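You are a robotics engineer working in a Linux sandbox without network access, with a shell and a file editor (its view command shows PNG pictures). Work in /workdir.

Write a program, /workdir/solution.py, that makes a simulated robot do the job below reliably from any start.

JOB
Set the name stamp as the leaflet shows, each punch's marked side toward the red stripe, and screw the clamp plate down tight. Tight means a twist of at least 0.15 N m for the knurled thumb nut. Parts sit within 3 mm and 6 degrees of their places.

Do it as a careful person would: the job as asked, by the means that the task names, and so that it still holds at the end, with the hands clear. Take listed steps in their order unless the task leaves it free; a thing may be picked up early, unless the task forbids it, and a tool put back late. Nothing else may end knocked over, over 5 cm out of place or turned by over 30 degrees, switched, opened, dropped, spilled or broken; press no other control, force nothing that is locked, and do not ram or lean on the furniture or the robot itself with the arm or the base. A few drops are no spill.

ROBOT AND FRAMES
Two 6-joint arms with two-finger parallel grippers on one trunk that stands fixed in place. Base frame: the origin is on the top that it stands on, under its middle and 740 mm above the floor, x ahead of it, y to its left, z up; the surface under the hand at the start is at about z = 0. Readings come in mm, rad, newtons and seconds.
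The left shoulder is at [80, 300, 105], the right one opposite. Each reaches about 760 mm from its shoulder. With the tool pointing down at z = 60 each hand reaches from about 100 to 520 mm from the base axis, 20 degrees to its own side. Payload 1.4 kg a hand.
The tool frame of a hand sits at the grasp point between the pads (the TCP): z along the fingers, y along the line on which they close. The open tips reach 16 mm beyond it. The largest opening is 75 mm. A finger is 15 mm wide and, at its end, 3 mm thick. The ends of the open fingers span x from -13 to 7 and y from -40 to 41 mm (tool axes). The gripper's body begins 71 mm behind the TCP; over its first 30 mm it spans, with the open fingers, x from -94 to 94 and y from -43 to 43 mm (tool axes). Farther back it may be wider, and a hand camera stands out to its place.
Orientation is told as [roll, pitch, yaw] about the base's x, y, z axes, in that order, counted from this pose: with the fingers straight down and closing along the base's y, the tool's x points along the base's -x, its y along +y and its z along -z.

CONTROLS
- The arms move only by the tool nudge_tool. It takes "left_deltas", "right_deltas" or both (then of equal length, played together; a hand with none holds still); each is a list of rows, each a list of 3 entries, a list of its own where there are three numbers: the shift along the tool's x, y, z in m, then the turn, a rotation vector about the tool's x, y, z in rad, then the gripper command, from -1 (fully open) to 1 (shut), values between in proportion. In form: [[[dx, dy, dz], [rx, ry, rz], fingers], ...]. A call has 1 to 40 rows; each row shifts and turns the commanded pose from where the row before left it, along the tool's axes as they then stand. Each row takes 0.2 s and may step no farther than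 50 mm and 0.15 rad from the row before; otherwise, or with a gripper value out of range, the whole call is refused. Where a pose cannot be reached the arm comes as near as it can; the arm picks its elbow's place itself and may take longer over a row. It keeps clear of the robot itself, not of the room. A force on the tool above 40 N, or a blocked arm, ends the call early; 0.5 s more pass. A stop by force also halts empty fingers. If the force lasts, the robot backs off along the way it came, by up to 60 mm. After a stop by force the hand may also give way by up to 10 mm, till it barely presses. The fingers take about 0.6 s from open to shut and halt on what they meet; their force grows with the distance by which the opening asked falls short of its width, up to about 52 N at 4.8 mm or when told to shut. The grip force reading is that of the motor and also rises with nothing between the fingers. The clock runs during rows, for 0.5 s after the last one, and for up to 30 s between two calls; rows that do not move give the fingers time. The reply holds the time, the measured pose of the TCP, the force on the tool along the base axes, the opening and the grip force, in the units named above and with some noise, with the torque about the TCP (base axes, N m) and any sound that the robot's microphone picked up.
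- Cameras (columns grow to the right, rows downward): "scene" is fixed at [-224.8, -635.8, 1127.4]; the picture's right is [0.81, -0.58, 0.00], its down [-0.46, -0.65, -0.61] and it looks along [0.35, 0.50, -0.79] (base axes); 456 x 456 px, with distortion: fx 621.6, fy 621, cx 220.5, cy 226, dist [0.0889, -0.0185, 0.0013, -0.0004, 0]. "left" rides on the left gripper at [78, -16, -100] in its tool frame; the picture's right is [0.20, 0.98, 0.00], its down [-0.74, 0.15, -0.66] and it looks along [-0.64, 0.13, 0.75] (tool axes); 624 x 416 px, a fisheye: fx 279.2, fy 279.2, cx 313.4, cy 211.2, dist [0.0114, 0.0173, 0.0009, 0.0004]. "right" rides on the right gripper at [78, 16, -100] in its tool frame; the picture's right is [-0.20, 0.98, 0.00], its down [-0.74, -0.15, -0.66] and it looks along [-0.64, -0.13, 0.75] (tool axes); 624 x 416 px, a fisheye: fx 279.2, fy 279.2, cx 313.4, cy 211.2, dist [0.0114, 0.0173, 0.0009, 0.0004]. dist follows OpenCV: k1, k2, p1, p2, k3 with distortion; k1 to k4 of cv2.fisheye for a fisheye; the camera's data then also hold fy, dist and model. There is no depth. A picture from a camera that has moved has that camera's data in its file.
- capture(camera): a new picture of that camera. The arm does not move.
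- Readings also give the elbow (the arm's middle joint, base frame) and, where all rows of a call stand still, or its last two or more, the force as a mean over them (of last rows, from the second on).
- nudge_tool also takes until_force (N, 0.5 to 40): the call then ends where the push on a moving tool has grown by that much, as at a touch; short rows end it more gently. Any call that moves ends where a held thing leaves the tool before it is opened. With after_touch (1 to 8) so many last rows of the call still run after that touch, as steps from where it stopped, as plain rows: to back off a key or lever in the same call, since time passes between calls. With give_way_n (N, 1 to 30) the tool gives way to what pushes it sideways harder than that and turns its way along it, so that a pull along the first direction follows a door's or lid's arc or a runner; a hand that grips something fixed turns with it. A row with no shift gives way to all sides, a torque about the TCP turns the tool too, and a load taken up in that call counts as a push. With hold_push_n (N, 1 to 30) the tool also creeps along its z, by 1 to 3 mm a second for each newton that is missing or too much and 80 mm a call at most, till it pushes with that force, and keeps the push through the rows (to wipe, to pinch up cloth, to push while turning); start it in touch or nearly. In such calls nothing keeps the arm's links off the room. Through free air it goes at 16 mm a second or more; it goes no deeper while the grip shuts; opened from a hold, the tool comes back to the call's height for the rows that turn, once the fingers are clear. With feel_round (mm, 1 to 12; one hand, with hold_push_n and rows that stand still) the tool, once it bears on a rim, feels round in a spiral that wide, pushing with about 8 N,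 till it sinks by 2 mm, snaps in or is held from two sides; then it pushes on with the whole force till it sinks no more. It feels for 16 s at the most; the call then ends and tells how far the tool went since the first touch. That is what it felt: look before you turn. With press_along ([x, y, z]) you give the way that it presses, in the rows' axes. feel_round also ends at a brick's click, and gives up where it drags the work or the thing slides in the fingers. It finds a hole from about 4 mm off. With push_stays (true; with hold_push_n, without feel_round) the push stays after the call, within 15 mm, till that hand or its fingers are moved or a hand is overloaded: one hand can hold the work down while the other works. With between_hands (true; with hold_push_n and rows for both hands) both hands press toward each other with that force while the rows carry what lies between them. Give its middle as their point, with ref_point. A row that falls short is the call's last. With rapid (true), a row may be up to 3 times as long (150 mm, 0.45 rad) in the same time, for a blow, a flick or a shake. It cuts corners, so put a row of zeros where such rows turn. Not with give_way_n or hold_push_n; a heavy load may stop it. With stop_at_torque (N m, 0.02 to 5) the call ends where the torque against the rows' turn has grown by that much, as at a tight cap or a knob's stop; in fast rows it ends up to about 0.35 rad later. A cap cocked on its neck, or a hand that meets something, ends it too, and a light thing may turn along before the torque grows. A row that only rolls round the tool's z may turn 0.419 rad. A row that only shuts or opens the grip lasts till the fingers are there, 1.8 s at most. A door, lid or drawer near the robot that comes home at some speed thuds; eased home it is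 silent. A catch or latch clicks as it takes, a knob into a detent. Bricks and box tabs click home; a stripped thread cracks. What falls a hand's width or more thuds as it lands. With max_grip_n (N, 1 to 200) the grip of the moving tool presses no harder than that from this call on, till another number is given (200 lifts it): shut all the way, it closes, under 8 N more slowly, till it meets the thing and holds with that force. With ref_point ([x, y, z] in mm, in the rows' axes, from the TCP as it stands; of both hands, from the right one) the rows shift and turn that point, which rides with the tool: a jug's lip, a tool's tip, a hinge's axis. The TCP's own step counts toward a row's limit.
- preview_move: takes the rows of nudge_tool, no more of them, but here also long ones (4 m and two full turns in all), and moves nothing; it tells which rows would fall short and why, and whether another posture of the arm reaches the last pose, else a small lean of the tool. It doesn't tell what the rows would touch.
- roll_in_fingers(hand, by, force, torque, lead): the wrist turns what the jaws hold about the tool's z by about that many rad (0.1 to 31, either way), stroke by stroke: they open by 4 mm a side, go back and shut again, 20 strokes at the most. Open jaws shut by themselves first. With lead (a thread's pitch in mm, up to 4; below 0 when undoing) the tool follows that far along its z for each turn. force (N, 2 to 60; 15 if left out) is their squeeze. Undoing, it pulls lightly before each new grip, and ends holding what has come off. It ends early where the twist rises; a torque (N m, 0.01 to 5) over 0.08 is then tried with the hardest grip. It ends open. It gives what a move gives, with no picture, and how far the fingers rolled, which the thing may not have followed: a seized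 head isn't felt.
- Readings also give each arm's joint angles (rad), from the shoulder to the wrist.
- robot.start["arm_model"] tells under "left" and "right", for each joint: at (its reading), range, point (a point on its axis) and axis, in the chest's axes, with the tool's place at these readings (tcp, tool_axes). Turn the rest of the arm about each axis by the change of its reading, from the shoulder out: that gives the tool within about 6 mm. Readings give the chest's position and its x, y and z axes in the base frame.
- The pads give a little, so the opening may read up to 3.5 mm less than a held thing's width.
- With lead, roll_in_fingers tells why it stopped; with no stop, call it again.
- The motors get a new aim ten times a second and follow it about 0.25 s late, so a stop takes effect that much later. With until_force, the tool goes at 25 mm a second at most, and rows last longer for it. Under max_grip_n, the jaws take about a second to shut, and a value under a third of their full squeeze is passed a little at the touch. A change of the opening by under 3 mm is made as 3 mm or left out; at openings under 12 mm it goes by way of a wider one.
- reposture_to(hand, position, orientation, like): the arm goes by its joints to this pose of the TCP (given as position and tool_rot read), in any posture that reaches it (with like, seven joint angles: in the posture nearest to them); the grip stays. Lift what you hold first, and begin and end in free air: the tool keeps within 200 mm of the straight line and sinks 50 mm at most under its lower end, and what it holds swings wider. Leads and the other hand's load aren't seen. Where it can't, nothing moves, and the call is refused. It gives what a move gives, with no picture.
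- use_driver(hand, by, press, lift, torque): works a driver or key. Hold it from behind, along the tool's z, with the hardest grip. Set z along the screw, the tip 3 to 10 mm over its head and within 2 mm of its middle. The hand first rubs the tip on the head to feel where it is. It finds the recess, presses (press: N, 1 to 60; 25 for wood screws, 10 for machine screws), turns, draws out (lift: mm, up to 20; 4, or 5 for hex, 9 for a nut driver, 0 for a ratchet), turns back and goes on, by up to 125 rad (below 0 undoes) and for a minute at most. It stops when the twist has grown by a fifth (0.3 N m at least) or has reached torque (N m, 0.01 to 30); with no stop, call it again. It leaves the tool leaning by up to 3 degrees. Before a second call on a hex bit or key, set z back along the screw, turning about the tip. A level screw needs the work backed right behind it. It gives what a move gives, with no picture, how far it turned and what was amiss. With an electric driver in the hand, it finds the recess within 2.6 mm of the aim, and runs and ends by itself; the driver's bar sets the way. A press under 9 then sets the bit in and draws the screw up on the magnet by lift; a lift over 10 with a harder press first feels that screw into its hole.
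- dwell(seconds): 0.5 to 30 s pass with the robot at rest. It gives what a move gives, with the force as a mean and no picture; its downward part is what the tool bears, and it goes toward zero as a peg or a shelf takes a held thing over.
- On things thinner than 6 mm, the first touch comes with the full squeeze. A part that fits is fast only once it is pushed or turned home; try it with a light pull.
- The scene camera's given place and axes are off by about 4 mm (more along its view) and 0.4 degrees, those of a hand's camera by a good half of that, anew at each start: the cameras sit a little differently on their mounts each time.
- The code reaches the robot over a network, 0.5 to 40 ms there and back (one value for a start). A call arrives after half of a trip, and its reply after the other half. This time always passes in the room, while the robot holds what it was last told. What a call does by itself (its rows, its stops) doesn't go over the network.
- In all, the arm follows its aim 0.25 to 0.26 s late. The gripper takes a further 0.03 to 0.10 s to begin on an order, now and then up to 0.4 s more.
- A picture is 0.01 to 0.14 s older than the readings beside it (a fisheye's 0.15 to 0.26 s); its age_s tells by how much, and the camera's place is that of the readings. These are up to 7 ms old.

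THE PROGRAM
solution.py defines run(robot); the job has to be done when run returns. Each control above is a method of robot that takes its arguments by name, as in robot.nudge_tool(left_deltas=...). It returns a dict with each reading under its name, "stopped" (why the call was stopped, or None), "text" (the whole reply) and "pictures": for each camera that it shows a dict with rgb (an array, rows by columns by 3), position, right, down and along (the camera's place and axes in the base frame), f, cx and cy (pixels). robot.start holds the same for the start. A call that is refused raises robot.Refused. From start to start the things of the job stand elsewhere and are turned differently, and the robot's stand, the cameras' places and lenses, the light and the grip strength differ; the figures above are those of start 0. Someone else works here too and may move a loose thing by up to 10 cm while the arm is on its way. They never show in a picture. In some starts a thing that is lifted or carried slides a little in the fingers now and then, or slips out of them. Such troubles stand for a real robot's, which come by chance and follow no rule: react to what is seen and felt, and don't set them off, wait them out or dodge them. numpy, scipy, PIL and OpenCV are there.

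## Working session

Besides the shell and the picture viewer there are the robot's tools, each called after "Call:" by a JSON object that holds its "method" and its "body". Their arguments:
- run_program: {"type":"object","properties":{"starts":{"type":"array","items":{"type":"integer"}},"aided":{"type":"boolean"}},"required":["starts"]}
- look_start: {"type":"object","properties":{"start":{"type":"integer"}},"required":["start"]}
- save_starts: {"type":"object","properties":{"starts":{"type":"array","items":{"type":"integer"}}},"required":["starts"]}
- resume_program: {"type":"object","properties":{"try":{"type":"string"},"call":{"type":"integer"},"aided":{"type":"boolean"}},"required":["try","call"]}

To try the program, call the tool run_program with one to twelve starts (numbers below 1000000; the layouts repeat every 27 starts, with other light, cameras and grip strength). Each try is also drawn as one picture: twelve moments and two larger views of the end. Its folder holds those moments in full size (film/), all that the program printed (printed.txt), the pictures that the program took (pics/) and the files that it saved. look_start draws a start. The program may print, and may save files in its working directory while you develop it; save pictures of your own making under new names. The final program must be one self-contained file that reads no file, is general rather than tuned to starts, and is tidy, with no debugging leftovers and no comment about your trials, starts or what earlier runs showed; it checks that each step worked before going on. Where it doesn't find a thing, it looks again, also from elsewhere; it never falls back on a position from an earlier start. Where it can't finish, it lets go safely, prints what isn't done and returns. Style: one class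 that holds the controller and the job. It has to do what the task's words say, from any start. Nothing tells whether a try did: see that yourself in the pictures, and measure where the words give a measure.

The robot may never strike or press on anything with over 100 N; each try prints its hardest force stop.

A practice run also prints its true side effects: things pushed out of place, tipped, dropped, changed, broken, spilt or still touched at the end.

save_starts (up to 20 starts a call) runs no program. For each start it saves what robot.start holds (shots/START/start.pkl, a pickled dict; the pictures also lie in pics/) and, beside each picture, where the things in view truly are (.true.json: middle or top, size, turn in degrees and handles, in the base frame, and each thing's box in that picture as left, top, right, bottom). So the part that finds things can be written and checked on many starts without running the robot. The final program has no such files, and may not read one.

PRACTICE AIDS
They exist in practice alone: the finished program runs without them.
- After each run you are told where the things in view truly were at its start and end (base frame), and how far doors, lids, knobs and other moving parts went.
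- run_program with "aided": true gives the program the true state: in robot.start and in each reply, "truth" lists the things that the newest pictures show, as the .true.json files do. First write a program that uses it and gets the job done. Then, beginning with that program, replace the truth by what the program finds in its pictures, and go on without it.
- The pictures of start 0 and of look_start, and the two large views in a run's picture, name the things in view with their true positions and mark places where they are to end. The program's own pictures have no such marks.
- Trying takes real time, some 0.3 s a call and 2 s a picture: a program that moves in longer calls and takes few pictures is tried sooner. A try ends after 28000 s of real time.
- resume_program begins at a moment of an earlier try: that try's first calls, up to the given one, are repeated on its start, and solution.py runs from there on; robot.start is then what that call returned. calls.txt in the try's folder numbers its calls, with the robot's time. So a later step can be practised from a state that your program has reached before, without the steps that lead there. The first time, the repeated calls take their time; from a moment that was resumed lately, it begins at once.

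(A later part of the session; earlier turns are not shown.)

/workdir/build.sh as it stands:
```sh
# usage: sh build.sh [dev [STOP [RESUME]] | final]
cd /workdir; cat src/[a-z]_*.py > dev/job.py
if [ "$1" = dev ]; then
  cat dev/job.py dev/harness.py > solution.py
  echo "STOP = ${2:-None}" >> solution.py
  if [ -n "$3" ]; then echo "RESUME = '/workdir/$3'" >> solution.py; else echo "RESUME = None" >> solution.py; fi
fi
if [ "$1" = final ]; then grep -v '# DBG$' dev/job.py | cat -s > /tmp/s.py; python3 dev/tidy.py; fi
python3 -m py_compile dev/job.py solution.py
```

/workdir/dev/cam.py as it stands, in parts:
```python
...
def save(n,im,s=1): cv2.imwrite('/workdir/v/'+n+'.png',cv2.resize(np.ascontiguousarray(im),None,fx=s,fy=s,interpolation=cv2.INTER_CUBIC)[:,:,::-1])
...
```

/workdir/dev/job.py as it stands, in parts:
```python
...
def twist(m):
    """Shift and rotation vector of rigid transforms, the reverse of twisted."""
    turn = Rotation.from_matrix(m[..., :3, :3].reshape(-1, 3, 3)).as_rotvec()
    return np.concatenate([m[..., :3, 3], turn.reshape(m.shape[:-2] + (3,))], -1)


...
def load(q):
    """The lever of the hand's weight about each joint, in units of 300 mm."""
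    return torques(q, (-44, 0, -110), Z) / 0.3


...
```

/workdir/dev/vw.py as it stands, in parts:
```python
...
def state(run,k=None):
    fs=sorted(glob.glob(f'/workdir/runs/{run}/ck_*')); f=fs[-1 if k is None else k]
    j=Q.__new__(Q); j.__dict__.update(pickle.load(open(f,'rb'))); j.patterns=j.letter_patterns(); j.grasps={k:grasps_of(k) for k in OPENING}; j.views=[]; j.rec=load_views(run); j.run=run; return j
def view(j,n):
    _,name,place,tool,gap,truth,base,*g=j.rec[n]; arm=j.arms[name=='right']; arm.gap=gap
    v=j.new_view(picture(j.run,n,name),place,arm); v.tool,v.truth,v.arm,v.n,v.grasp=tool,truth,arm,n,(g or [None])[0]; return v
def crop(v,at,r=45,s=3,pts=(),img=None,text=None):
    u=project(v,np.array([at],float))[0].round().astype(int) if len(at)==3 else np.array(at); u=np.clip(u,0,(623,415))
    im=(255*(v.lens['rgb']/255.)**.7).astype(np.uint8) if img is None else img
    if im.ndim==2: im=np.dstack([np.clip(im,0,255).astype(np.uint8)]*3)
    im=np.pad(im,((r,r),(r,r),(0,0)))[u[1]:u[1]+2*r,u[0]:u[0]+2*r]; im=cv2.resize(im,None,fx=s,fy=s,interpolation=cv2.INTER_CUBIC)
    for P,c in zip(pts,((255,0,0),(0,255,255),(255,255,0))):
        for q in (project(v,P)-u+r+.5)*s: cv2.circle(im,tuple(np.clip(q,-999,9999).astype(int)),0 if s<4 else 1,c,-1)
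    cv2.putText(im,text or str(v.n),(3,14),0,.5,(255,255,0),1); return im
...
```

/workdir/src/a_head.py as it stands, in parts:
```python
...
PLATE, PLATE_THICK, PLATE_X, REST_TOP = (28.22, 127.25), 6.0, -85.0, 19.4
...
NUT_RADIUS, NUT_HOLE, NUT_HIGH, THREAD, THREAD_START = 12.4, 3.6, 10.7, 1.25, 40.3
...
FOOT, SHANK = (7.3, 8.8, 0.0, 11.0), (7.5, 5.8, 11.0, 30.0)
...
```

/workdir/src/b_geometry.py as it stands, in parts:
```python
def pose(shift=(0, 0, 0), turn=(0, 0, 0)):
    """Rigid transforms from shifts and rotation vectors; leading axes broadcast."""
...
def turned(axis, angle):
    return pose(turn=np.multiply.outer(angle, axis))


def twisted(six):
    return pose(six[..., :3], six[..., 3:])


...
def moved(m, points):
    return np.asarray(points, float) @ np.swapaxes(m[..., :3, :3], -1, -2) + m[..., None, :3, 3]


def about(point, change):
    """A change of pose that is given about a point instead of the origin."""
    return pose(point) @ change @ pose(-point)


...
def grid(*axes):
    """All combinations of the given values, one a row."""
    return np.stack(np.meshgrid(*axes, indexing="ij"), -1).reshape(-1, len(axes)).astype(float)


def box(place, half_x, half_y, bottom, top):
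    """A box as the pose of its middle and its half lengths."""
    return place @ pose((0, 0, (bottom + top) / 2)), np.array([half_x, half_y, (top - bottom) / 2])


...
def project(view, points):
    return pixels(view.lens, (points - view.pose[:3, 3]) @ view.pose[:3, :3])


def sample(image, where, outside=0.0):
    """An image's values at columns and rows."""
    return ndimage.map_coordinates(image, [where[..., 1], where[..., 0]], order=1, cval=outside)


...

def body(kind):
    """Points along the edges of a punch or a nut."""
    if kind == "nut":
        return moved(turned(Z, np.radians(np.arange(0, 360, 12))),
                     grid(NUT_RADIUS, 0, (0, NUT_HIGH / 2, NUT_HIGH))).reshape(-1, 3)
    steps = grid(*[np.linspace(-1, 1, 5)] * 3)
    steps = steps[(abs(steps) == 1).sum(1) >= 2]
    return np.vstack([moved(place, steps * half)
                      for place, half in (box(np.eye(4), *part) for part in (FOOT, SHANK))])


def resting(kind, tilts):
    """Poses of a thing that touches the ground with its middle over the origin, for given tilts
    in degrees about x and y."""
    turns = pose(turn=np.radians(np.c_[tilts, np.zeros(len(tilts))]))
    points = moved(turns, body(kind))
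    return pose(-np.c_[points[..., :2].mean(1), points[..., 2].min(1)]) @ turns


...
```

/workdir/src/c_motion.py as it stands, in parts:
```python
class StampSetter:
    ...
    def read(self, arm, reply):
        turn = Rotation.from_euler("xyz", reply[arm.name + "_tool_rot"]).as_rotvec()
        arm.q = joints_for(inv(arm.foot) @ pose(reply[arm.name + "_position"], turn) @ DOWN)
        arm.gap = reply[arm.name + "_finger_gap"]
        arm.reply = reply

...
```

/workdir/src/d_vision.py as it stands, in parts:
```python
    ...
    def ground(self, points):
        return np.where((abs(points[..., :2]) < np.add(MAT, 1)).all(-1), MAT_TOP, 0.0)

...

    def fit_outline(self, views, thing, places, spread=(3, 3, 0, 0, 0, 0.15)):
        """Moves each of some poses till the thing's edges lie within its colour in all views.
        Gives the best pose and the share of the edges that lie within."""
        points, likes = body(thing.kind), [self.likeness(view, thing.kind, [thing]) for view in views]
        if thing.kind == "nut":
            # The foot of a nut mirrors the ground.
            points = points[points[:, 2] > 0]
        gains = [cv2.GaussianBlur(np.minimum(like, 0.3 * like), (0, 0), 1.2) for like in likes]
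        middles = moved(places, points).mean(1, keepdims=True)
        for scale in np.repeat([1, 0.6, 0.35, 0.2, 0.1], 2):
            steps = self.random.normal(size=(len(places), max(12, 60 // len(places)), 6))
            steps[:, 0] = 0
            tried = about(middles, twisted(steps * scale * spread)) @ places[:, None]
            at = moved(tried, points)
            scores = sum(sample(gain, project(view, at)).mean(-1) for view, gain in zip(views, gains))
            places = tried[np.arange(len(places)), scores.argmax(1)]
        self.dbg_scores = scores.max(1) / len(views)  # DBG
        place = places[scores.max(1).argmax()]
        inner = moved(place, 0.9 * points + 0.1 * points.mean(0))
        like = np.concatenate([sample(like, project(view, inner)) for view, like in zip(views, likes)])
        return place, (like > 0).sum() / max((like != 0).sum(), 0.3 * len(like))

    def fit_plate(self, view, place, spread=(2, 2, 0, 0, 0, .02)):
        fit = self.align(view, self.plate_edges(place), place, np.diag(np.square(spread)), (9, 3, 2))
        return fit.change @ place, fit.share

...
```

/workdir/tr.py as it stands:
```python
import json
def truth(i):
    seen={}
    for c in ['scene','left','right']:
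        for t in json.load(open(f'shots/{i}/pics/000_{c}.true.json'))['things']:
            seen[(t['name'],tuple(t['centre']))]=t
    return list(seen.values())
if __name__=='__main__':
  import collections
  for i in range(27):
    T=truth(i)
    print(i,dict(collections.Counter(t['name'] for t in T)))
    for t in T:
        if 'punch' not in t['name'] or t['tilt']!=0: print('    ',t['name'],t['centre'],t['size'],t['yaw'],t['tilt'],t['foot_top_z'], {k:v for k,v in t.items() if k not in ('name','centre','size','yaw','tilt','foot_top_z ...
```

View /workdir/v/a.png

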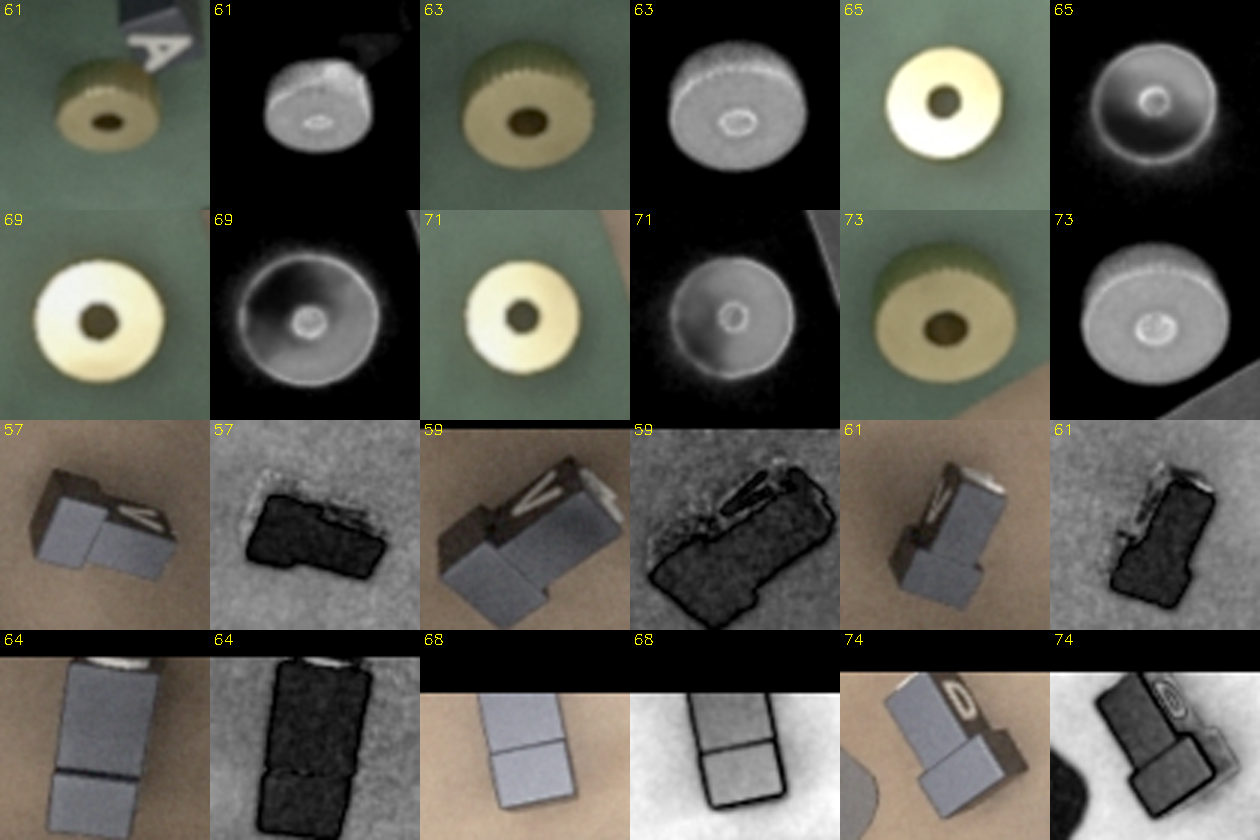

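```bash
cd /workdir && cat dev/tr.py; python3 - <<'E'
import sys; sys.path[:0]=['/workdir/dev']
from tr import *
import json,glob
t=json.load(open(glob.glob('/workdir/shots/14/pics/*scene.true.json')[0]))
print(str(t)[:900])
E
ls runs | tail -8; grep -c . runs/017_start14/log.txt; grep -n "examine" runs/017_start14/log.txt | awk '{print $1}' | cut -d: -f2 | tr '\n' ' '
```

```text
{'time_s': 0.0, 'things': [{'name': 'letter punch', 'centre': [102.0, -179.0, 8.0], 'size': [15.0, 18.0, 31.0], 'yaw': 69.0, 'tilt': 90, 'foot_top_z': [0.0, 15.0], 'box': [215, 330, 232, 347]}, {'name': 'letter punch', 'centre': [375.0, 191.0, 25.0], 'size': [15.0, 18.0, 31.0], 'yaw': 150.0, 'tilt': 0, 'foot_top_z': [9.0, 40.0], 'box': [165, 153, 174, 167]}, {'name': 'letter punch', 'centre': [93.0, 130.0, 8.0], 'size': [15.0, 18.0, 31.0], 'yaw': -134.0, 'tilt': 90, 'foot_top_z': [0.0, 15.0], 'box': [94, 249, 112, 262]}, {'name': 'letter punch', 'centre': [376.0, 233.0, 25.0], 'size': [15.0, 18.0, 31.0], 'yaw': -172.0, 'tilt': 0, 'foot_top_z': [9.0, 40.0], 'box': [152, 144, 161, 159]}, {'name': 'letter punch', 'centre': [169.0, -242.0, 25.0], 'size': [15.0, 18.0, 31.0], 'yaw': -65.0, 'tilt': 0, 'foot_top_z': [9.0, 40.0], 'box': [267, 322, 277, 337]}, {'name': 'letter punch', 'centre': [3
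015_start1
015_start14
016_start0
016_start1
016_start2
016_start5
017_start1
017_start14
315
57 59 61 64 66 68 70 72 74 76 76 78 78 101 106 108 110 112 133 135 137 139 141 178 180 182 184 186 189 191 193 195 197 279 282 285 287 290 292 294 296 298 317 319 321 323 359 361 363 365 367 369 371 373 375 377 380 382 384 421 423 425 428 430 432 434 436 438 440 442 446 449 451 453 489 491 493 495 497 499 501 504 506 508 510 512 517 519 521 560 562 565 567 569 571 574 576 578 580 618 624 626 628 630 633 635 637 639 641 643 645 649 652 654 672 674 676 678 680 716 718 720 723 726 728 730 732 734 739 742 744 746 748 756 764 766 768 772 cat: dev/tr.py: No such file or directory
```

```bash
cd /workdir && cat tr.py; python3 - <<'E'
import re
p='/workdir/src/b_geometry.py'; s=open(p).read()
a=s.index('def body(kind):'); b=s.index('def resting(')
s=s[:a]+'''def creases(kind):
    """Points along the edges of a punch or a nut, as rows of four vectors: the place, the stretch
    of edge that it stands for, and the normals of the faces that show it."""
    if kind == "nut":
        rims = [(radius * X + z * Z, radius / 5 * Y, up, side) for z, up in ((0, -Z), (NUT_HIGH, Z))
                for radius, side in ((NUT_RADIUS, X), (NUT_HOLE, up))]
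        return moved(turned(Z, np.radians(np.arange(0, 360, 12))), np.vstack(rims)).reshape(-1, 4, 3)
    rows = []
    for place, half in (box(np.eye(4), *part) for part in (FOOT, SHANK)):
        for along, first, second in ((X, Y, Z), (Y, X, Z), (Z, X, Y)):
            for a, b, step in grid((-1, 1), (-1, 1), np.linspace(-1, 1, 5)):
                point = place[:3, 3] + (a * first + b * second + step * along) * half
                waist = abs(point[2] - FOOT[3]) < 0.1 and along is not Z
                rows.append((point, along * half / 2, a * first, a * first if waist else b * second))
    return np.array(rows)


def body(kind):
    return creases(kind)[:, 0]


'''+s[b:]
open(p,'w').write(s)
E
sh build.sh; cat > dev/t21.py <<'E'
import sys; sys.path[:0]=['/workdir/dev']
from vw import *
def field(v):
    im=np.log(cv2.GaussianBlur(v.lens['rgb'].astype(np.float32),(0,0),0.9)+20)
    g=cv2.Sobel(im,-1,1,0)/8+1j*cv2.Sobel(im,-1,0,1)/8
    f=(g*g).sum(-1); m=abs(f)
    return f/(m+1e-9)*np.sqrt(m)/(np.sqrt(m)+M0)*v.clear
M0=0.05
def fit(j,views,kind,places,spread=(3,3,0,0,0,.15)):
    rows=creases(kind); middles=moved(places,rows[:,0]).mean(1,keepdims=True)
    for scale in (1,1,.6,.6,.35,.35,.2,.1):
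        steps=j.random.normal(size=(len(places),max(12,80//len(places)),6)); steps[:,0]=0
        tried=about(middles,twisted(steps*scale*spread))@places[:,None]
        total=count=0; whole=0
        for v in views:
            sight=moved(inv(places),v.pose[None,:3,3])-rows[:,0]
            facing=(np.einsum('pnk,nfk->pnf',sight,rows[:,2:]).max(-1)>0.1*norm(sight,axis=-1))
            d=(project(v,moved(places,rows[:,0]+rows[:,1]))-project(v,moved(places,rows[:,0])))@(1,1j)
            at=project(v,moved(tried,rows[:,0])); 
            blur=scale*900/np.median(norm(sight,axis=-1))/2
            f=ndimage.gaussian_filter(v.f,max(blur-1,0))
            w=facing*abs(d)
            total=total-(sample(f,at)*(w*(abs(d)/d)**2)[:,None]).real.sum(-1)
            count=count+np.maximum((sample(v.clear,at)*w[:,None]).sum(-1),0.6*w.sum(-1)[:,None])
        scores=total/count
        places=tried[np.arange(len(places)),scores.argmax(1)]
    return places,scores.max(1)
def mat_of(run):
    import os; st=int(run.split('start')[1])%27
    t=json.load(open(glob.glob(f'/workdir/shots/{st}/pics/*scene.true.json')[0]))['things']
    p=[x for x in t if 'plate' in x['name']][0]
    return inv(pose((*p['centre'][:2],0),np.radians(p['yaw']+90)*Z)@pose((-PLATE_X,0,0)))
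if __name__=='__main__':
    run=sys.argv[1]; j=state(run,1); M=mat_of(run); res=[]; ims=[]
    for n in list(j.rec)[::int(sys.argv[3])]:
        v=view(j,n); v.f=field(v)
        for t in v.truth:
            kind='nut' if 'nut' in t['name'] else 'punch'
            if kind!=sys.argv[2] or 'plate' in t['name'] or (kind=='punch' and t['tilt']<20): continue
            c=moved(M,[t['centre']])[0]; s=v.pose[:3,3]-c
            if norm(s)>220 or s[2]<.6*norm(s) or not sample(v.arm.window,project(v,c[None]))[0]: continue
            tilts=[(0,0),(40,0),(90,0)] if kind=='nut' else [(0,0),(0,90),(99,0),(180,0)]
            p=c+j.random.normal(size=3)*2.5
            starts=pose((*p[:2],j.ground(c)),np.outer(np.radians(range(0,360,20)),Z))
            starts=(starts@resting(kind,tilts)[:,None]).reshape(-1,4,4)
            t0=time.time(); P,S=fit(j,[v],kind,starts,(4,4,0,0,0,.15)); b=S.argmax()
            mid=moved(P[b],[(0,0,15.6 if kind=='punch' else 5.35)])[0]
            print(n,c[:2].round(),t['tilt'],t['yaw'],'d%.0f'%norm(s),S.reshape(len(tilts),-1).max(1),np.sort(S)[-4:-1],mid-c,'%.0f'%np.degrees(np.arctan2(P[b][1,2],P[b][0,2])),'%.1fs'%(time.time()-t0))
            ims.append(crop(v,c,35,3,[moved(P[b],body(kind))]))
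    cam.save('a',cam.grid(ims[:24],6))
E
python3 dev/t21.py 017_start14 punch 4
```

```text
import json
def truth(i):
    seen={}
    for c in ['scene','left','right']:
        for t in json.load(open(f'shots/{i}/pics/000_{c}.true.json'))['things']:
            seen[(t['name'],tuple(t['centre']))]=t
    return list(seen.values())
if __name__=='__main__':
  import collections
  for i in range(27):
    T=truth(i)
    print(i,dict(collections.Counter(t['name'] for t in T)))
    for t in T:
        if 'punch' not in t['name'] or t['tilt']!=0: print('    ',t['name'],t['centre'],t['size'],t['yaw'],t['tilt'],t['foot_top_z'], {k:v for k,v in t.items() if k not in ('name','centre','size','yaw','tilt','foot_top_z','box')} or '')
32 [-193. -179.] 90 69.0 d188 [0.33 0.39 0.27 0.34] [0.34 0.35 0.38] [ 0.99  0.78 -0.5 ] 161 0.3s
32 [-194. -105.] 100 -91.0 d204 [0.26 0.25 0.39 0.27] [0.26 0.27 0.39] [-0.16  0.42 -0.02] -178 0.3s
59 [-202.  130.] 90 -134.0 d159 [0.25 0.37 0.31 0.26] [0.3  0.31 0.37] [-0.14  0.77 -0.5 ] 152 0.3s
59 [-190.  191.] 100 76.0 d190 [0.2  0.33 0.39 0.23] [0.35 0.35 0.39] [ 1.75  1.85 -0.02] 166 0.3s
68 [-193. -179.] 90 69.0 d201 [0.27 0.38 0.33 0.23] [0.33 0.35 0.37] [-0.11 -0.01 -0.5 ] 163 0.4s
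68 [-194. -105.] 100 -91.0 d181 [0.48 0.33 0.45 0.38] [0.42 0.43 0.45] [-5.31  1.85  7.6 ] 0 0.4s
76 [-193. -179.] 90 69.0 d185 [0.34 0.42 0.35 0.35] [0.35 0.35 0.41] [-1.9   0.34 -0.5 ] 167 0.4s
95 [-210.  145.] 90 152.0 d159 [0.25 0.4  0.35 0.14] [0.33 0.35 0.39] [-1.05  0.61 -0.5 ] 153 0.4s
95 [-190.  191.] 100 76.0 d188 [0.21 0.31 0.38 0.15] [0.31 0.31 0.36] [ 0.5   1.45 -0.02] 167 0.4s
112 [-210.  145.] 90 152.0 d198 [0.19 0.44 0.3  0.17] [0.31 0.31 0.31] [-0.59  0.46 -0.5 ] 153 0.3s
131 [  35. -201.] 100 1.0 d190 [0.34 0.34 0.44 0.36] [0.43 0.44 0.44] [0.51 0.06 0.18] -86 0.4s
139 [  35. -201.] 100 1.0 d187 [0.38 0.33 0.43 0.36] [0.38 0.41 0.41] [-0.12 -0.2   0.18] -91 0.3s
164 [-210.  145.] 90 152.0 d183 [0.29 0.41 0.35 0.32] [0.35 0.38 0.4 ] [-2.22  0.88 -0.5 ] 151 0.3s
164 [-190.  191.] 100 76.0 d200 [0.29 0.36 0.43 0.26] [0.36 0.41 0.43] [-0.12  0.5  -0.02] 167 0.3s
173 [  35. -201.] 100 1.0 d195 [0.33 0.38 0.45 0.35] [0.39 0.41 0.44] [ 0.14 -2.23  0.18] -88 0.3s
182 [-210.  145.] 90 152.0 d152 [0.25 0.4  0.27 0.25] [0.25 0.27 0.39] [-0.79  0.17 -0.5 ] 152 0.3s
182 [-190.  191.] 100 76.0 d160 [0.37 0.37 0.44 0.3 ] [0.37 0.43 0.44] [-0.2   0.11 -0.02] 166 0.3s
191 [-193. -179.] 90 69.0 d212 [0.36 0.41 0.33 0.33] [0.36 0.4  0.4 ] [ 0.98  0.38 -0.5 ] 164 0.4s
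285 [-210.  145.] 90 152.0 d151 [0.25 0.43 0.27 0.17] [0.27 0.27 0.43] [-0.26  1.37 -0.5 ] 152 0.3s
285 [-190.  191.] 100 76.0 d158 [0.36 0.37 0.42 0.35] [0.37 0.39 0.4 ] [-0.78  1.34 -0.02] 165 0.3s
294 [-193. -179.] 90 69.0 d182 [0.22 0.41 0.28 0.19] [0.28 0.39 0.41] [-0.73  1.16 -0.5 ] 160 0.4s
306 [-211.  145.] 90 -124.0 d143 [0.35 0.4  0.32 0.32] [0.35 0.35 0.39] [-5.67  0.75 -0.5 ] 159 0.4s
319 [ 30. 218.] 90 42.0 d168 [0.3  0.41 0.3  0.27] [0.3  0.34 0.38] [ 0.14  0.45 -0.3 ] 78 0.3s
361 [-193. -179.] 90 69.0 d212 [0.28 0.42 0.33 0.32] [0.32 0.33 0.41] [ 1.2   0.14 -0.5 ] 162 0.7s
386 [  35. -201.] 100 1.0 d205 [0.32 0.36 0.43 0.38] [0.38 0.4  0.43] [-0.59 -0.45  0.18] -90 0.4s
412 [-190.  191.] 100 76.0 d203 [0.25 0.34 0.42 0.25] [0.34 0.41 0.41] [ 0.3   0.31 -0.02] 165 0.3s
421 [-193. -179.] 90 69.0 d206 [0.33 0.39 0.25 0.27] [0.33 0.36 0.38] [ 0.4  -0.37 -0.5 ] 164 0.3s
438 [ 30. 218.] 90 42.0 d161 [0.22 0.3  0.24 0.21] [0.23 0.24 0.3 ] [-0.17  1.84 -0.3 ] 79 0.4s
472 [ 30. 218.] 90 42.0 d200 [0.43 0.48 0.36 0.31] [0.43 0.44 0.45] [-0.17  1.38 -0.3 ] 74 0.3s
489 [-193. -179.] 90 69.0 d163 [0.2  0.37 0.27 0.2 ] [0.27 0.36 0.37] [-0.36  0.58 -0.5 ] 158 0.3s
497 [-193. -179.] 90 69.0 d209 [0.21 0.37 0.32 0.24] [0.31 0.32 0.37] [-0.35  0.12 -0.5 ] 162 0.3s
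506 [ 30. 218.] 90 42.0 d193 [0.18 0.28 0.21 0.18] [0.21 0.22 0.28] [ 0.24  0.3  -0.3 ] 78 0.4s
514 [  35. -201.] 100 1.0 d206 [0.31 0.24 0.35 0.31] [0.34 0.34 0.34] [-1.09 -0.26  0.18] -90 0.4s
523 [  35. -201.] 100 1.0 d206 [0.32 0.36 0.44 0.37] [0.37 0.39 0.41] [-0.48 -0.12  0.18] -89 0.3s
549 [-193. -179.] 90 69.0 d213 [0.27 0.34 0.29 0.29] [0.29 0.31 0.34] [-1.98 -1.06 -0.5 ] 166 0.3s
567 [ 30. 218.] 90 42.0 d166 [0.3  0.42 0.34 0.28] [0.35 0.41 0.41] [ 0.32  0.38 -0.3 ] 77 0.3s
576 [  35. -201.] 100 1.0 d187 [0.17 0.27 0.32 0.22] [0.25 0.26 0.27] [-0.22 -0.31  0.18] -86 0.3s
618 [-193. -179.] 90 69.0 d208 [0.33 0.44 0.31 0.34] [0.34 0.36 0.43] [ 0.43 -0.18 -0.5 ] 161 0.3s
630 [-193. -179.] 90 69.0 d182 [0.28 0.42 0.36 0.32] [0.36 0.39 0.42] [-1.52  1.47 -0.5 ] 163 0.4s
658 [  35. -201.] 100 1.0 d188 [0.3  0.38 0.44 0.34] [0.42 0.42 0.43] [-0.12 -2.26  0.18] -89 0.3s
672 [  36. -208.] 100 -170.0 d212 [0.28 0.35 0.43 0.31] [0.35 0.35 0.42] [0.01 2.   0.18] 99 0.3s
680 [  36. -208.] 100 -170.0 d218 [0.18 0.29 0.39 0.15] [0.36 0.38 0.38] [ 0.63 -0.28  0.18] 103 0.3s
714 [  36. -208.] 100 -170.0 d209 [0.37 0.3  0.4  0.4 ] [0.39 0.39 0.4 ] [ 0.6  -0.22  0.18] 99 0.3s
723 [-193. -179.] 90 69.0 d161 [0.23 0.38 0.28 0.21] [0.28 0.36 0.37] [-0.51  0.25 -0.5 ] 161 0.3s
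732 [ 30. 218.] 90 42.0 d192 [0.2  0.29 0.23 0.22] [0.22 0.23 0.23] [-0.    1.06 -0.3 ] 79 0.3s
742 [  36. -208.] 100 -170.0 d172 [0.31 0.34 0.41 0.34] [0.34 0.34 0.36] [0.2  0.26 0.18] 101 0.3s
764 [-193. -179.] 90 69.0 d186 [0.36 0.36 0.31 0.29] [0.34 0.36 0.36] [-1.37  0.56 -0.5 ] 163 0.3s
```

View /workdir/v/a.png

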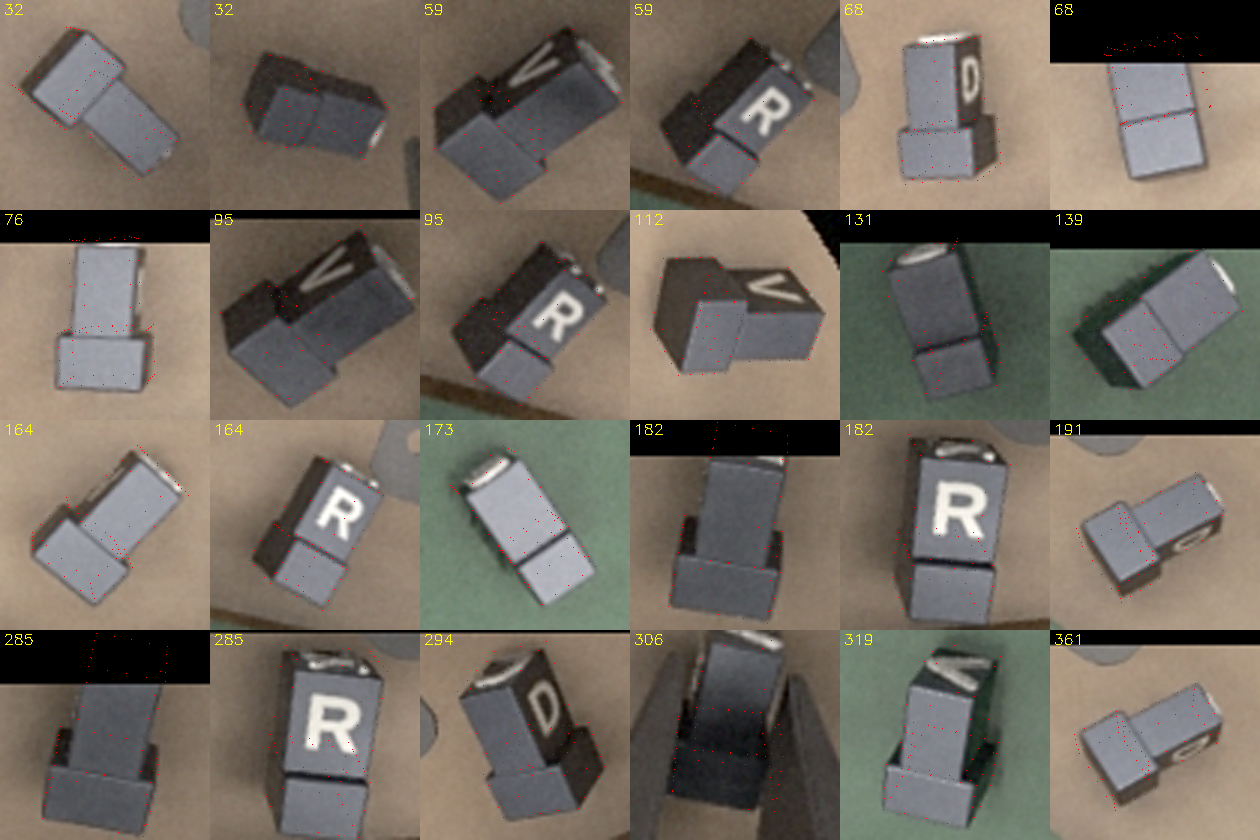

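```bash
cd /workdir && python3 - <<'E'
p='/workdir/src/d_vision.py'; s=open(p).read()
a=s.index('    def fit_outline('); b=s.index('    def fit_plate(')
s=s[:a]+'''    def edge_field(self, view):
        """A picture's edges as complex numbers: their strength, and twice their direction."""
        light = np.log(cv2.GaussianBlur(view.lens["rgb"].astype(np.float32), (0, 0), 0.8) + 20)
        field = ((cv2.Sobel(light, -1, 0, 1) - 1j * cv2.Sobel(light, -1, 1, 0)) ** 2).sum(-1)
        return field / (abs(field) + 0.25 * np.sqrt(abs(field)) + 1e-6) * view.clear

    def fit_outline(self, views, kind, places, spread=(3, 3, 0, 0, 0, 0.15)):
        """Moves each of some poses till the thing's edges lie on those of the pictures. Gives the
        better ones of these poses, the best first, and how well they match."""
        rows, fields = creases(kind), [self.edge_field(view) for view in views]
        for scale in (1, 1, 0.7, 0.5, 0.35, 0.25, 0.2, 0.15, 0.1):
            steps = self.random.normal(size=(len(places), max(12, 150 // len(places)), 6))
            steps[:, 0] = 0
            middles = moved(places, rows[:, 0]).mean(1, keepdims=True)
            tried = about(middles, twisted(steps * scale * spread)) @ places[:, None]
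            scores, total = 0, 0
            for view, field in zip(views, fields):
                sight = moved(inv(places), view.pose[None, :3, 3]) - rows[:, 0]
                facing = (sight[:, :, None] * rows[:, 2:]).sum(-1).max(-1) > 0.1 * norm(sight, axis=-1)
                start, end = (project(view, moved(places, rows[:, 0] + part * rows[:, 1])) for part in (0, 1))
                along = ((end - start) @ (1, 1j) + 1e-6)[:, None]
                weights = facing[:, None] * abs(along)
                weights /= weights.sum(-1, keepdims=True)
                at = project(view, moved(tried, rows[:, 0]))
                field = ndimage.gaussian_filter(field, max(3 * scale - 0.9, 0))
                scores += (weights * sample(field, at) * (abs(along) / along) ** 2).real.sum(-1)
                total += np.maximum((weights * sample(view.clear, at)).sum(-1), 0.8)
            scores /= total
            order = np.argsort(-scores.max(1))[:max(8, int(len(places) * (1 if scale > 0.6 else 0.5)))]
            places, matches = tried[order, scores[order].argmax(1)], scores[order].max(1)
        return places, matches

'''+s[b:]
open(p,'w').write(s)
E
sh build.sh; cat > dev/t22.py <<'E'
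import sys; sys.path[:0]=['/workdir/dev']
from vw import *
from t21 import mat_of
run=sys.argv[1]; j=state(run,1); M=mat_of(run); K=int(sys.argv[3]); pool={}
for n in list(j.rec)[::int(sys.argv[4])]:
    v=view(j,n)
    for t in v.truth:
        kind='nut' if 'nut' in t['name'] else 'punch'
        if kind!=sys.argv[2] or 'plate' in t['name'] or (kind=='punch' and t['tilt']<20): continue
        c=moved(M,[t['centre']])[0]; s=v.pose[:3,3]-c
        if norm(s)>230 or s[2]<.6*norm(s) or sample(v.clear,project(v,c+grid((-16,16),(-16,16),0))).min()<1: continue
        pool.setdefault((*c.round(),t['tilt']),[]).append(v)
kind=sys.argv[2]
for key,vs in pool.items():
  c=np.array(key[:3]); 
  for i in range(0,min(len(vs)-K+1,5*K),K):
    tilts=[(0,0),(40,0),(90,0)] if kind=='nut' else [(0,0),(0,90),(99,0),(180,0)]
    p=c+j.random.normal(size=3)*2.5
    starts=pose((*p[:2],j.ground(c)),np.outer(np.radians(range(0,360,20)),Z))
    starts=(starts@resting(kind,tilts)[:,None]).reshape(-1,4,4)
    t0=time.time(); P,S=j.fit_outline(vs[i:i+K],kind,starts,(4,4,0,0,0,.15))
    other=[s for p,s in zip(P,S) if p[:3,2]@P[0][:3,2]<.9 or abs(abs(p[2,0])-abs(P[0][2,0]))>.5]
    mid=moved(P[0],[(0,0,15.6 if kind=='punch' else 5.35)])[0]
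    P2,S2=j.fit_outline(vs[i:i+K],kind,np.tile(P[0],(8,1,1)),(2,2,2,.2,.2,.2))
    print([v.n for v in vs[i:i+K]],c,key[3],'| %.2f other %.2f'%(S[0],max(other+[0])),mid-c,'tilt %.0f'%np.degrees(np.arccos(P[0][2,2])),'%.0f'%np.degrees(np.arctan2(P[0][1,2],P[0][0,2])),'free %.2f %.0f'%(S2[0],57*norm(twist(inv(P[0])@P2[0])[3:5])),'%.1fs'%(time.time()-t0))
E
python3 dev/t22.py 017_start14 punch 2 3; python3 dev/t22.py 017_start1 nut 2 1
```

```text
[32, 117] [-193. -179.    8.] 90 | 0.40 other 0.28 [ 0.11 -0.62 -0.5 ] tilt 90 162 free 0.41 1 0.9s
[189, 195] [-193. -179.    8.] 90 | 0.42 other 0.30 [-0.02  1.   -0.5 ] tilt 90 161 free 0.46 4 0.9s
[243, 261] [-193. -179.    8.] 90 | 0.37 other 0.28 [-1.48  0.98 -0.5 ] tilt 90 165 free 0.39 2 0.9s
[290, 296] [-193. -179.    8.] 90 | 0.41 other 0.33 [ 0.34  0.34 -0.5 ] tilt 90 163 free 0.45 7 0.9s
[361, 425] [-193. -179.    8.] 90 | 0.47 other 0.34 [ 0.73 -0.09 -0.5 ] tilt 90 161 free 0.48 0 0.8s
[32, 72] [-194. -105.    8.] 100 | 0.43 other 0.26 [ 0.12  0.   -0.02] tilt 99 177 free 0.44 4 0.8s
[39, 59] [-190.  191.    8.] 100 | 0.43 other 0.31 [ 0.79  0.98 -0.02] tilt 99 163 free 0.46 3 0.9s
[95, 108] [-190.  191.    8.] 100 | 0.44 other 0.35 [-0.05  0.84 -0.02] tilt 99 165 free 0.45 3 1.0s
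[182, 306] [-190.  191.    8.] 100 | 0.35 other 0.33 [-0.83 -0.2  -0.02] tilt 99 166 free 0.36 5 1.0s
[45, 59] [-202.  130.    8.] 90 | 0.42 other 0.29 [-0.02  0.46 -0.5 ] tilt 90 152 free 0.43 1 0.9s
[101, 282] [-210.  145.    8.] 90 | 0.41 other 0.31 [-1.16 -0.67 -0.5 ] tilt 90 151 free 0.44 3 0.7s
[143, 386] [  35. -201.   17.] 100 | 0.45 other 0.37 [ 0.02 -0.14  0.18] tilt 99 -89 free 0.46 2 0.8s
[419, 451] [  35. -201.   17.] 100 | 0.45 other 0.30 [ 0.12 -0.08  0.18] tilt 99 -90 free 0.47 4 0.9s
[514, 521] [  35. -201.   17.] 100 | 0.43 other 0.32 [-0.63 -0.31  0.18] tilt 99 -90 free 0.47 3 0.9s
[574, 580] [  35. -201.   17.] 100 | 0.45 other 0.29 [0.14 0.1  0.18] tilt 99 -86 free 0.46 7 0.8s
[317, 323] [ 30. 218.  17.] 90 | 0.40 other 0.25 [-0.49  0.84 -0.3 ] tilt 90 79 free 0.43 2 0.6s
[329, 367] [ 30. 218.  17.] 90 | 0.39 other 0.25 [-0.12  1.24 -0.3 ] tilt 90 77 free 0.40 2 0.7s
[373, 432] [ 30. 218.  17.] 90 | 0.38 other 0.30 [ 0.08  0.58 -0.3 ] tilt 90 79 free 0.40 4 0.7s
[438, 508] [ 30. 218.  17.] 90 | 0.39 other 0.28 [ 0.27  0.47 -0.3 ] tilt 90 78 free 0.40 5 0.7s
[533, 567] [ 30. 218.  17.] 90 | 0.42 other 0.28 [ 0.48  0.09 -0.3 ] tilt 90 76 free 0.43 1 0.7s
[680, 739] [  36. -208.   17.] 100 | 0.45 other 0.35 [-0.09  1.62  0.18] tilt 99 99 free 0.46 2 0.7s
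[45, 69] [133. 173.  14.] 0 | 0.90 other 0.00 [-0.2   0.06  0.55] tilt nan 0 free 0.90 3 0.7s
[71, 73] [133. 173.  14.] 0 | 0.91 other 0.00 [-0.02  0.15  0.55] tilt 0 0 free 0.91 1 0.8s
[61, 63] [108. -37.  14.] 0 | 0.81 other 0.00 [-0.03  0.11  0.55] tilt 0 0 free 0.82 5 0.7s
[65, 67] [108. -37.  14.] 0 | 0.91 other 0.00 [-0.1   0.25  0.55] tilt 0 0 free 0.92 6 0.7s
[122, 134] [108. -37.  14.] 0 | 0.87 other 0.00 [0.04 0.26 0.55] tilt 0 0 free 0.88 3 0.7s
[139, 142] [108. -37.  14.] 0 | 0.87 other 0.00 [0.21 0.22 0.55] tilt 0 0 free 0.87 2 0.8s
[150, 165] [108. -37.  14.] 0 | 0.88 other 0.00 [0.17 0.3  0.55] tilt 0 0 free 0.88 0 0.8s/workdir/dev/t22.py:25: RuntimeWarning: invalid value encountered in arccos
  print([v.n for v in vs[i:i+K]],c,key[3],'| %.2f other %.2f'%(S[0],max(other+[0])),mid-c,'tilt %.0f'%np.degrees(np.arccos(P[0][2,2])),'%.0f'%np.degrees(np.arctan2(P[0][1,2],P[0][0,2])),'free %.2f %.0f'%(S2[0],57*norm(twist(inv(P[0])@P2[0])[3:5])),'%.1fs'%(time.time()-t0))
```

```bash
cd /workdir && cat > dev/t23.py <<'E'
import sys; sys.path[:0]=['/workdir/dev']
from vw import *
j=state('017_start14',1); ims=[]
for n,c in ((59,(-202,130,8)),(182,(-190,191,8)),(294,(-193,-179,8))):
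    v=view(j,n); tilts=[(0,90),(99,0)]
    starts=pose((*c[:2],0),np.outer(np.radians(range(0,360,20)),Z)); starts=(starts@resting('punch',tilts)[:,None]).reshape(-1,4,4)
    P,S=j.fit_outline([v],'punch',starts); p=P[0]; rows=creases('punch'); f=j.edge_field(v)
    sight=moved(inv(p),v.pose[None,:3,3])-rows[:,0]; facing=(sight[:,None]*rows[:,2:]).sum(-1).max(-1)>.1*norm(sight,axis=-1)
    a,b=(project(v,moved(p,rows[:,0]+k*rows[:,1])) for k in (0,1)); d=(b-a)@(1,1j); r=(sample(f,a)*(abs(d)/d)**2).real
    pts=moved(p,rows[:,0]); L=[pts[facing&(r<.25)],pts[facing&(r>=.25)]]
    ims+= [crop(v,c,35,6,L),crop(v,c,35,6,L,img=abs(f)*255)]; print(S[0])
cam.save('a',cam.grid(ims[::2]+ims[1::2],3))
E
python3 dev/t23.py
```

```text
0.4169260308642416
0.49199806633654436
0.4495725332683651
```

View /workdir/v/a.png

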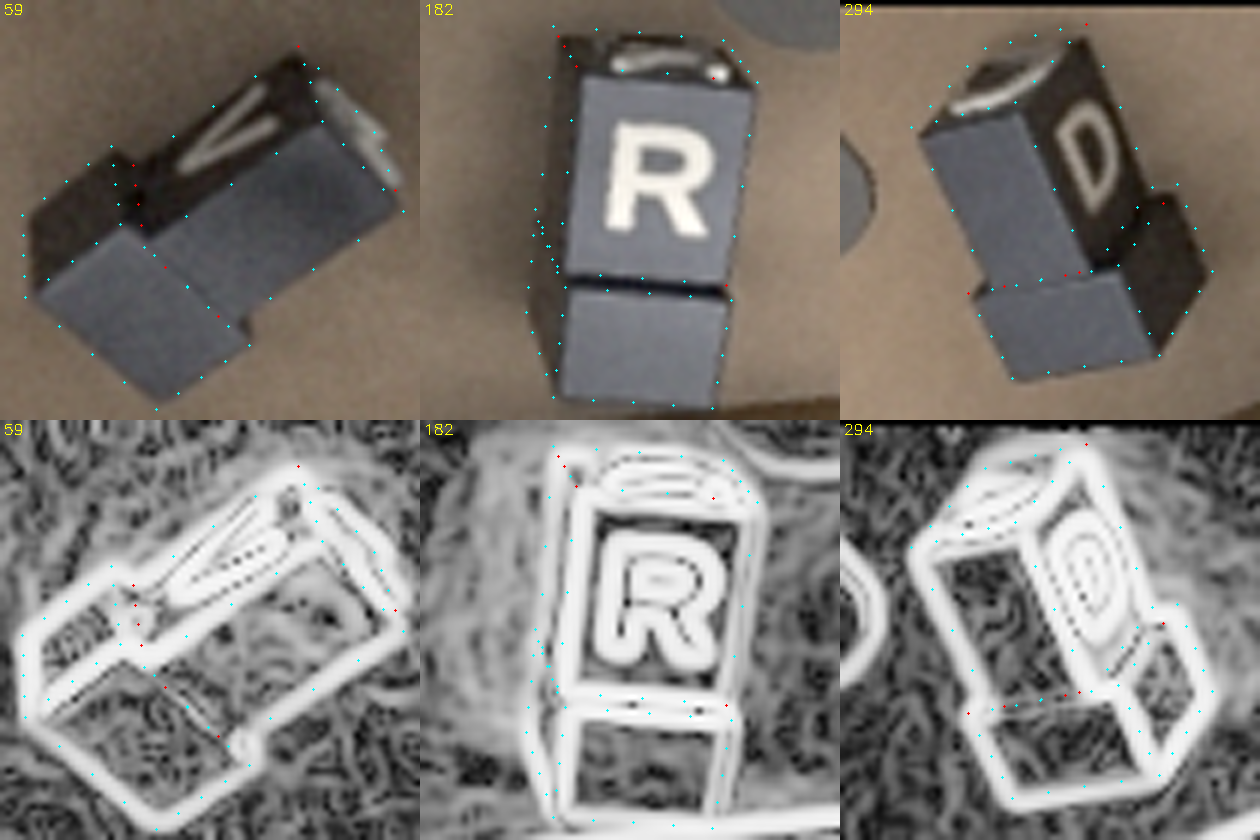

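```bash
cd /workdir && python3 - <<'E'
p='/workdir/src/d_vision.py'; s=open(p).read()
s=s.replace('''        return field / (abs(field) + 0.25 * np.sqrt(abs(field)) + 1e-6) * view.clear''','''        strength = np.sqrt(abs(field)).astype(np.float32) + 1e-6
        return field / strength / (cv2.dilate(strength, np.ones((5, 5))) + 0.15) * view.clear''')
open(p,'w').write(s)
E
sh build.sh; sed -i 's/; print(S\[0\])/; print(S[0],facing.sum(),r[facing].mean(),np.average(r[facing],weights=abs(d)[facing]))/' dev/t23.py; python3 dev/t23.py; python3 dev/t22.py 017_start14 punch 2 5
```

```text
0.34090265033762884 80 0.3249432387356755 0.3409026505340716
0.3871592193159478 80 0.34759567885325654 0.38682603646766495
0.3631385296816594 80 0.3546869190158407 0.3633903285458429
[39, 61] [-190.  191.    8.] 100 | 0.28 other 0.18 [ 0.64  0.92 -0.02] tilt 99 166 free 0.33 1 0.8s
[178, 285] [-190.  191.    8.] 100 | 0.36 other 0.26 [ 0.11  1.18 -0.02] tilt 99 167 free 0.37 1 0.7s
[72, 117] [-194. -105.    8.] 100 | 0.35 other 0.22 [ 0.36 -0.15 -0.02] tilt 99 179 free 0.35 0 0.8s
[117, 189] [-193. -179.    8.] 90 | 0.26 other 0.22 [-0.49  0.8  -0.5 ] tilt 90 162 free 0.29 3 0.7s
[261, 296] [-193. -179.    8.] 90 | 0.34 other 0.24 [-1.51  0.78 -0.5 ] tilt 90 162 free 0.35 1 0.7s
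[409, 421] [-193. -179.    8.] 90 | 0.28 other 0.21 [-1.15 -0.2  -0.5 ] tilt 90 162 free 0.33 3 0.8s
[549, 720] [-193. -179.    8.] 90 | 0.30 other 0.21 [-0.71 -0.18 -0.5 ] tilt 90 162 free 0.31 1 0.9s
[135, 251] [  35. -201.   17.] 100 | 0.34 other 0.24 [ 0.13 -1.71  0.18] tilt 99 -89 free 0.35 5 0.9s
[346, 442] [  35. -201.   17.] 100 | 0.37 other 0.28 [ 0.09 -0.85  0.18] tilt 99 -90 free 0.39 7 1.0s
[571, 582] [  35. -201.   17.] 100 | 0.37 other 0.24 [ 0.36 -0.12  0.18] tilt 99 -89 free 0.39 1 0.9s
[315, 325] [ 30. 218.  17.] 90 | 0.31 other 0.17 [ 0.1  -0.54 -0.3 ] tilt 90 77 free 0.32 1 1.0s
[367, 432] [ 30. 218.  17.] 90 | 0.32 other 0.19 [ 0.02  0.69 -0.3 ] tilt 90 79 free 0.32 0 1.0s
[506, 732] [ 30. 218.  17.] 90 | 0.26 other 0.20 [ 0.21  1.1  -0.3 ] tilt 90 78 free 0.27 3 1.0s
```

```bash
cd /workdir && cat >> dev/t23.py <<'E'
for i in range(0,120,5):
    if facing[i]: print(rows[i+2,0],rows[i,1],rows[i,2],rows[i,3],r[i:i+5],abs(sample(f,a))[i:i+5])
E
python3 dev/t23.py | tail -16
```

```text
[ 0.  -8.8  0. ] [3.65 0.   0.  ] [-0. -1. -0.] [-0. -0. -1.] [0.04 0.89 0.87 0.92 0.44] [0.42 0.89 0.88 0.92 0.68]
[ 0.  -8.8 11. ] [3.65 0.   0.  ] [-0. -1. -0.] [-0. -1. -0.] [-0.43  0.66  0.75 -0.05 -0.37] [0.73 0.66 0.76 0.06 0.37]
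[-7.3  0.   0. ] [0.  4.4 0. ] [-1. -0. -0.] [-0. -0. -1.] [ 0.4   0.66  0.68  0.67 -0.22] [0.42 0.67 0.68 0.67 0.75]
[-7.3  0.  11. ] [0.  4.4 0. ] [-1. -0. -0.] [-1. -0. -0.] [ 0.6  -0.09  0.19 -0.05 -0.38] [0.73 0.09 0.21 0.07 0.47]
[-7.3 -8.8  5.5] [0.   0.   2.75] [-1. -0. -0.] [-0. -1. -0.] [-0.4   0.89  0.91  0.86 -0.34] [0.42 0.89 0.92 0.86 0.73]
[-7.3  8.8  5.5] [0.   0.   2.75] [-1. -0. -0.] [0. 1. 0.] [0.6  0.86 0.78 0.7  0.18] [0.75 0.86 0.79 0.7  0.47]
[ 7.3 -8.8  5.5] [0.   0.   2.75] [1. 0. 0.] [-0. -1. -0.] [0.35 0.74 0.79 0.73 0.12] [0.68 0.75 0.8  0.73 0.37]
[ 0.  -5.8 11. ] [3.75 0.   0.  ] [-0. -1. -0.] [-0. -1. -0.] [-0.49  0.21  0.61  0.31 -0.69] [0.49 0.21 0.64 0.32 0.69]
[ 0.  -5.8 30. ] [3.75 0.   0.  ] [-0. -1. -0.] [0. 0. 1.] [ 0.59  0.74  0.52  0.73 -0.2 ] [0.62 0.78 0.65 0.74 0.23]
[ 0.   5.8 30. ] [3.75 0.   0.  ] [0. 1. 0.] [0. 0. 1.] [0.24 0.37 0.26 0.51 0.33] [0.29 0.37 0.29 0.52 0.33]
[-7.5  0.  11. ] [0.  2.9 0. ] [-1. -0. -0.] [-1. -0. -0.] [-0.02 -0.02  0.06  0.28 -0.29] [0.49 0.13 0.06 0.28 0.39]
[-7.5  0.  30. ] [0.  2.9 0. ] [-1. -0. -0.] [0. 0. 1.] [ 0.37  0.88  0.76  0.24 -0.06] [0.62 0.89 0.83 0.56 0.29]
[ 7.5  0.  30. ] [0.  2.9 0. ] [1. 0. 0.] [0. 0. 1.] [0.03 0.29 0.35 0.24 0.1 ] [0.23 0.29 0.42 0.37 0.33]
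[-7.5 -5.8 20.5] [0.   0.   4.75] [-1. -0. -0.] [-0. -1. -0.] [ 0.25  0.79  0.79  0.84 -0.52] [0.49 0.8  0.79 0.84 0.62]
[-7.5  5.8 20.5] [0.   0.   4.75] [-1. -0. -0.] [0. 1. 0.] [ 0.12  0.83  0.82  0.92 -0.06] [0.39 0.83 0.82 0.92 0.29]
[ 7.5 -5.8 20.5] [0.   0.   4.75] [1. 0. 0.] [-0. -1. -0.] [0.32 0.75 0.63 0.66 0.04] [0.69 0.75 0.64 0.66 0.23]
```

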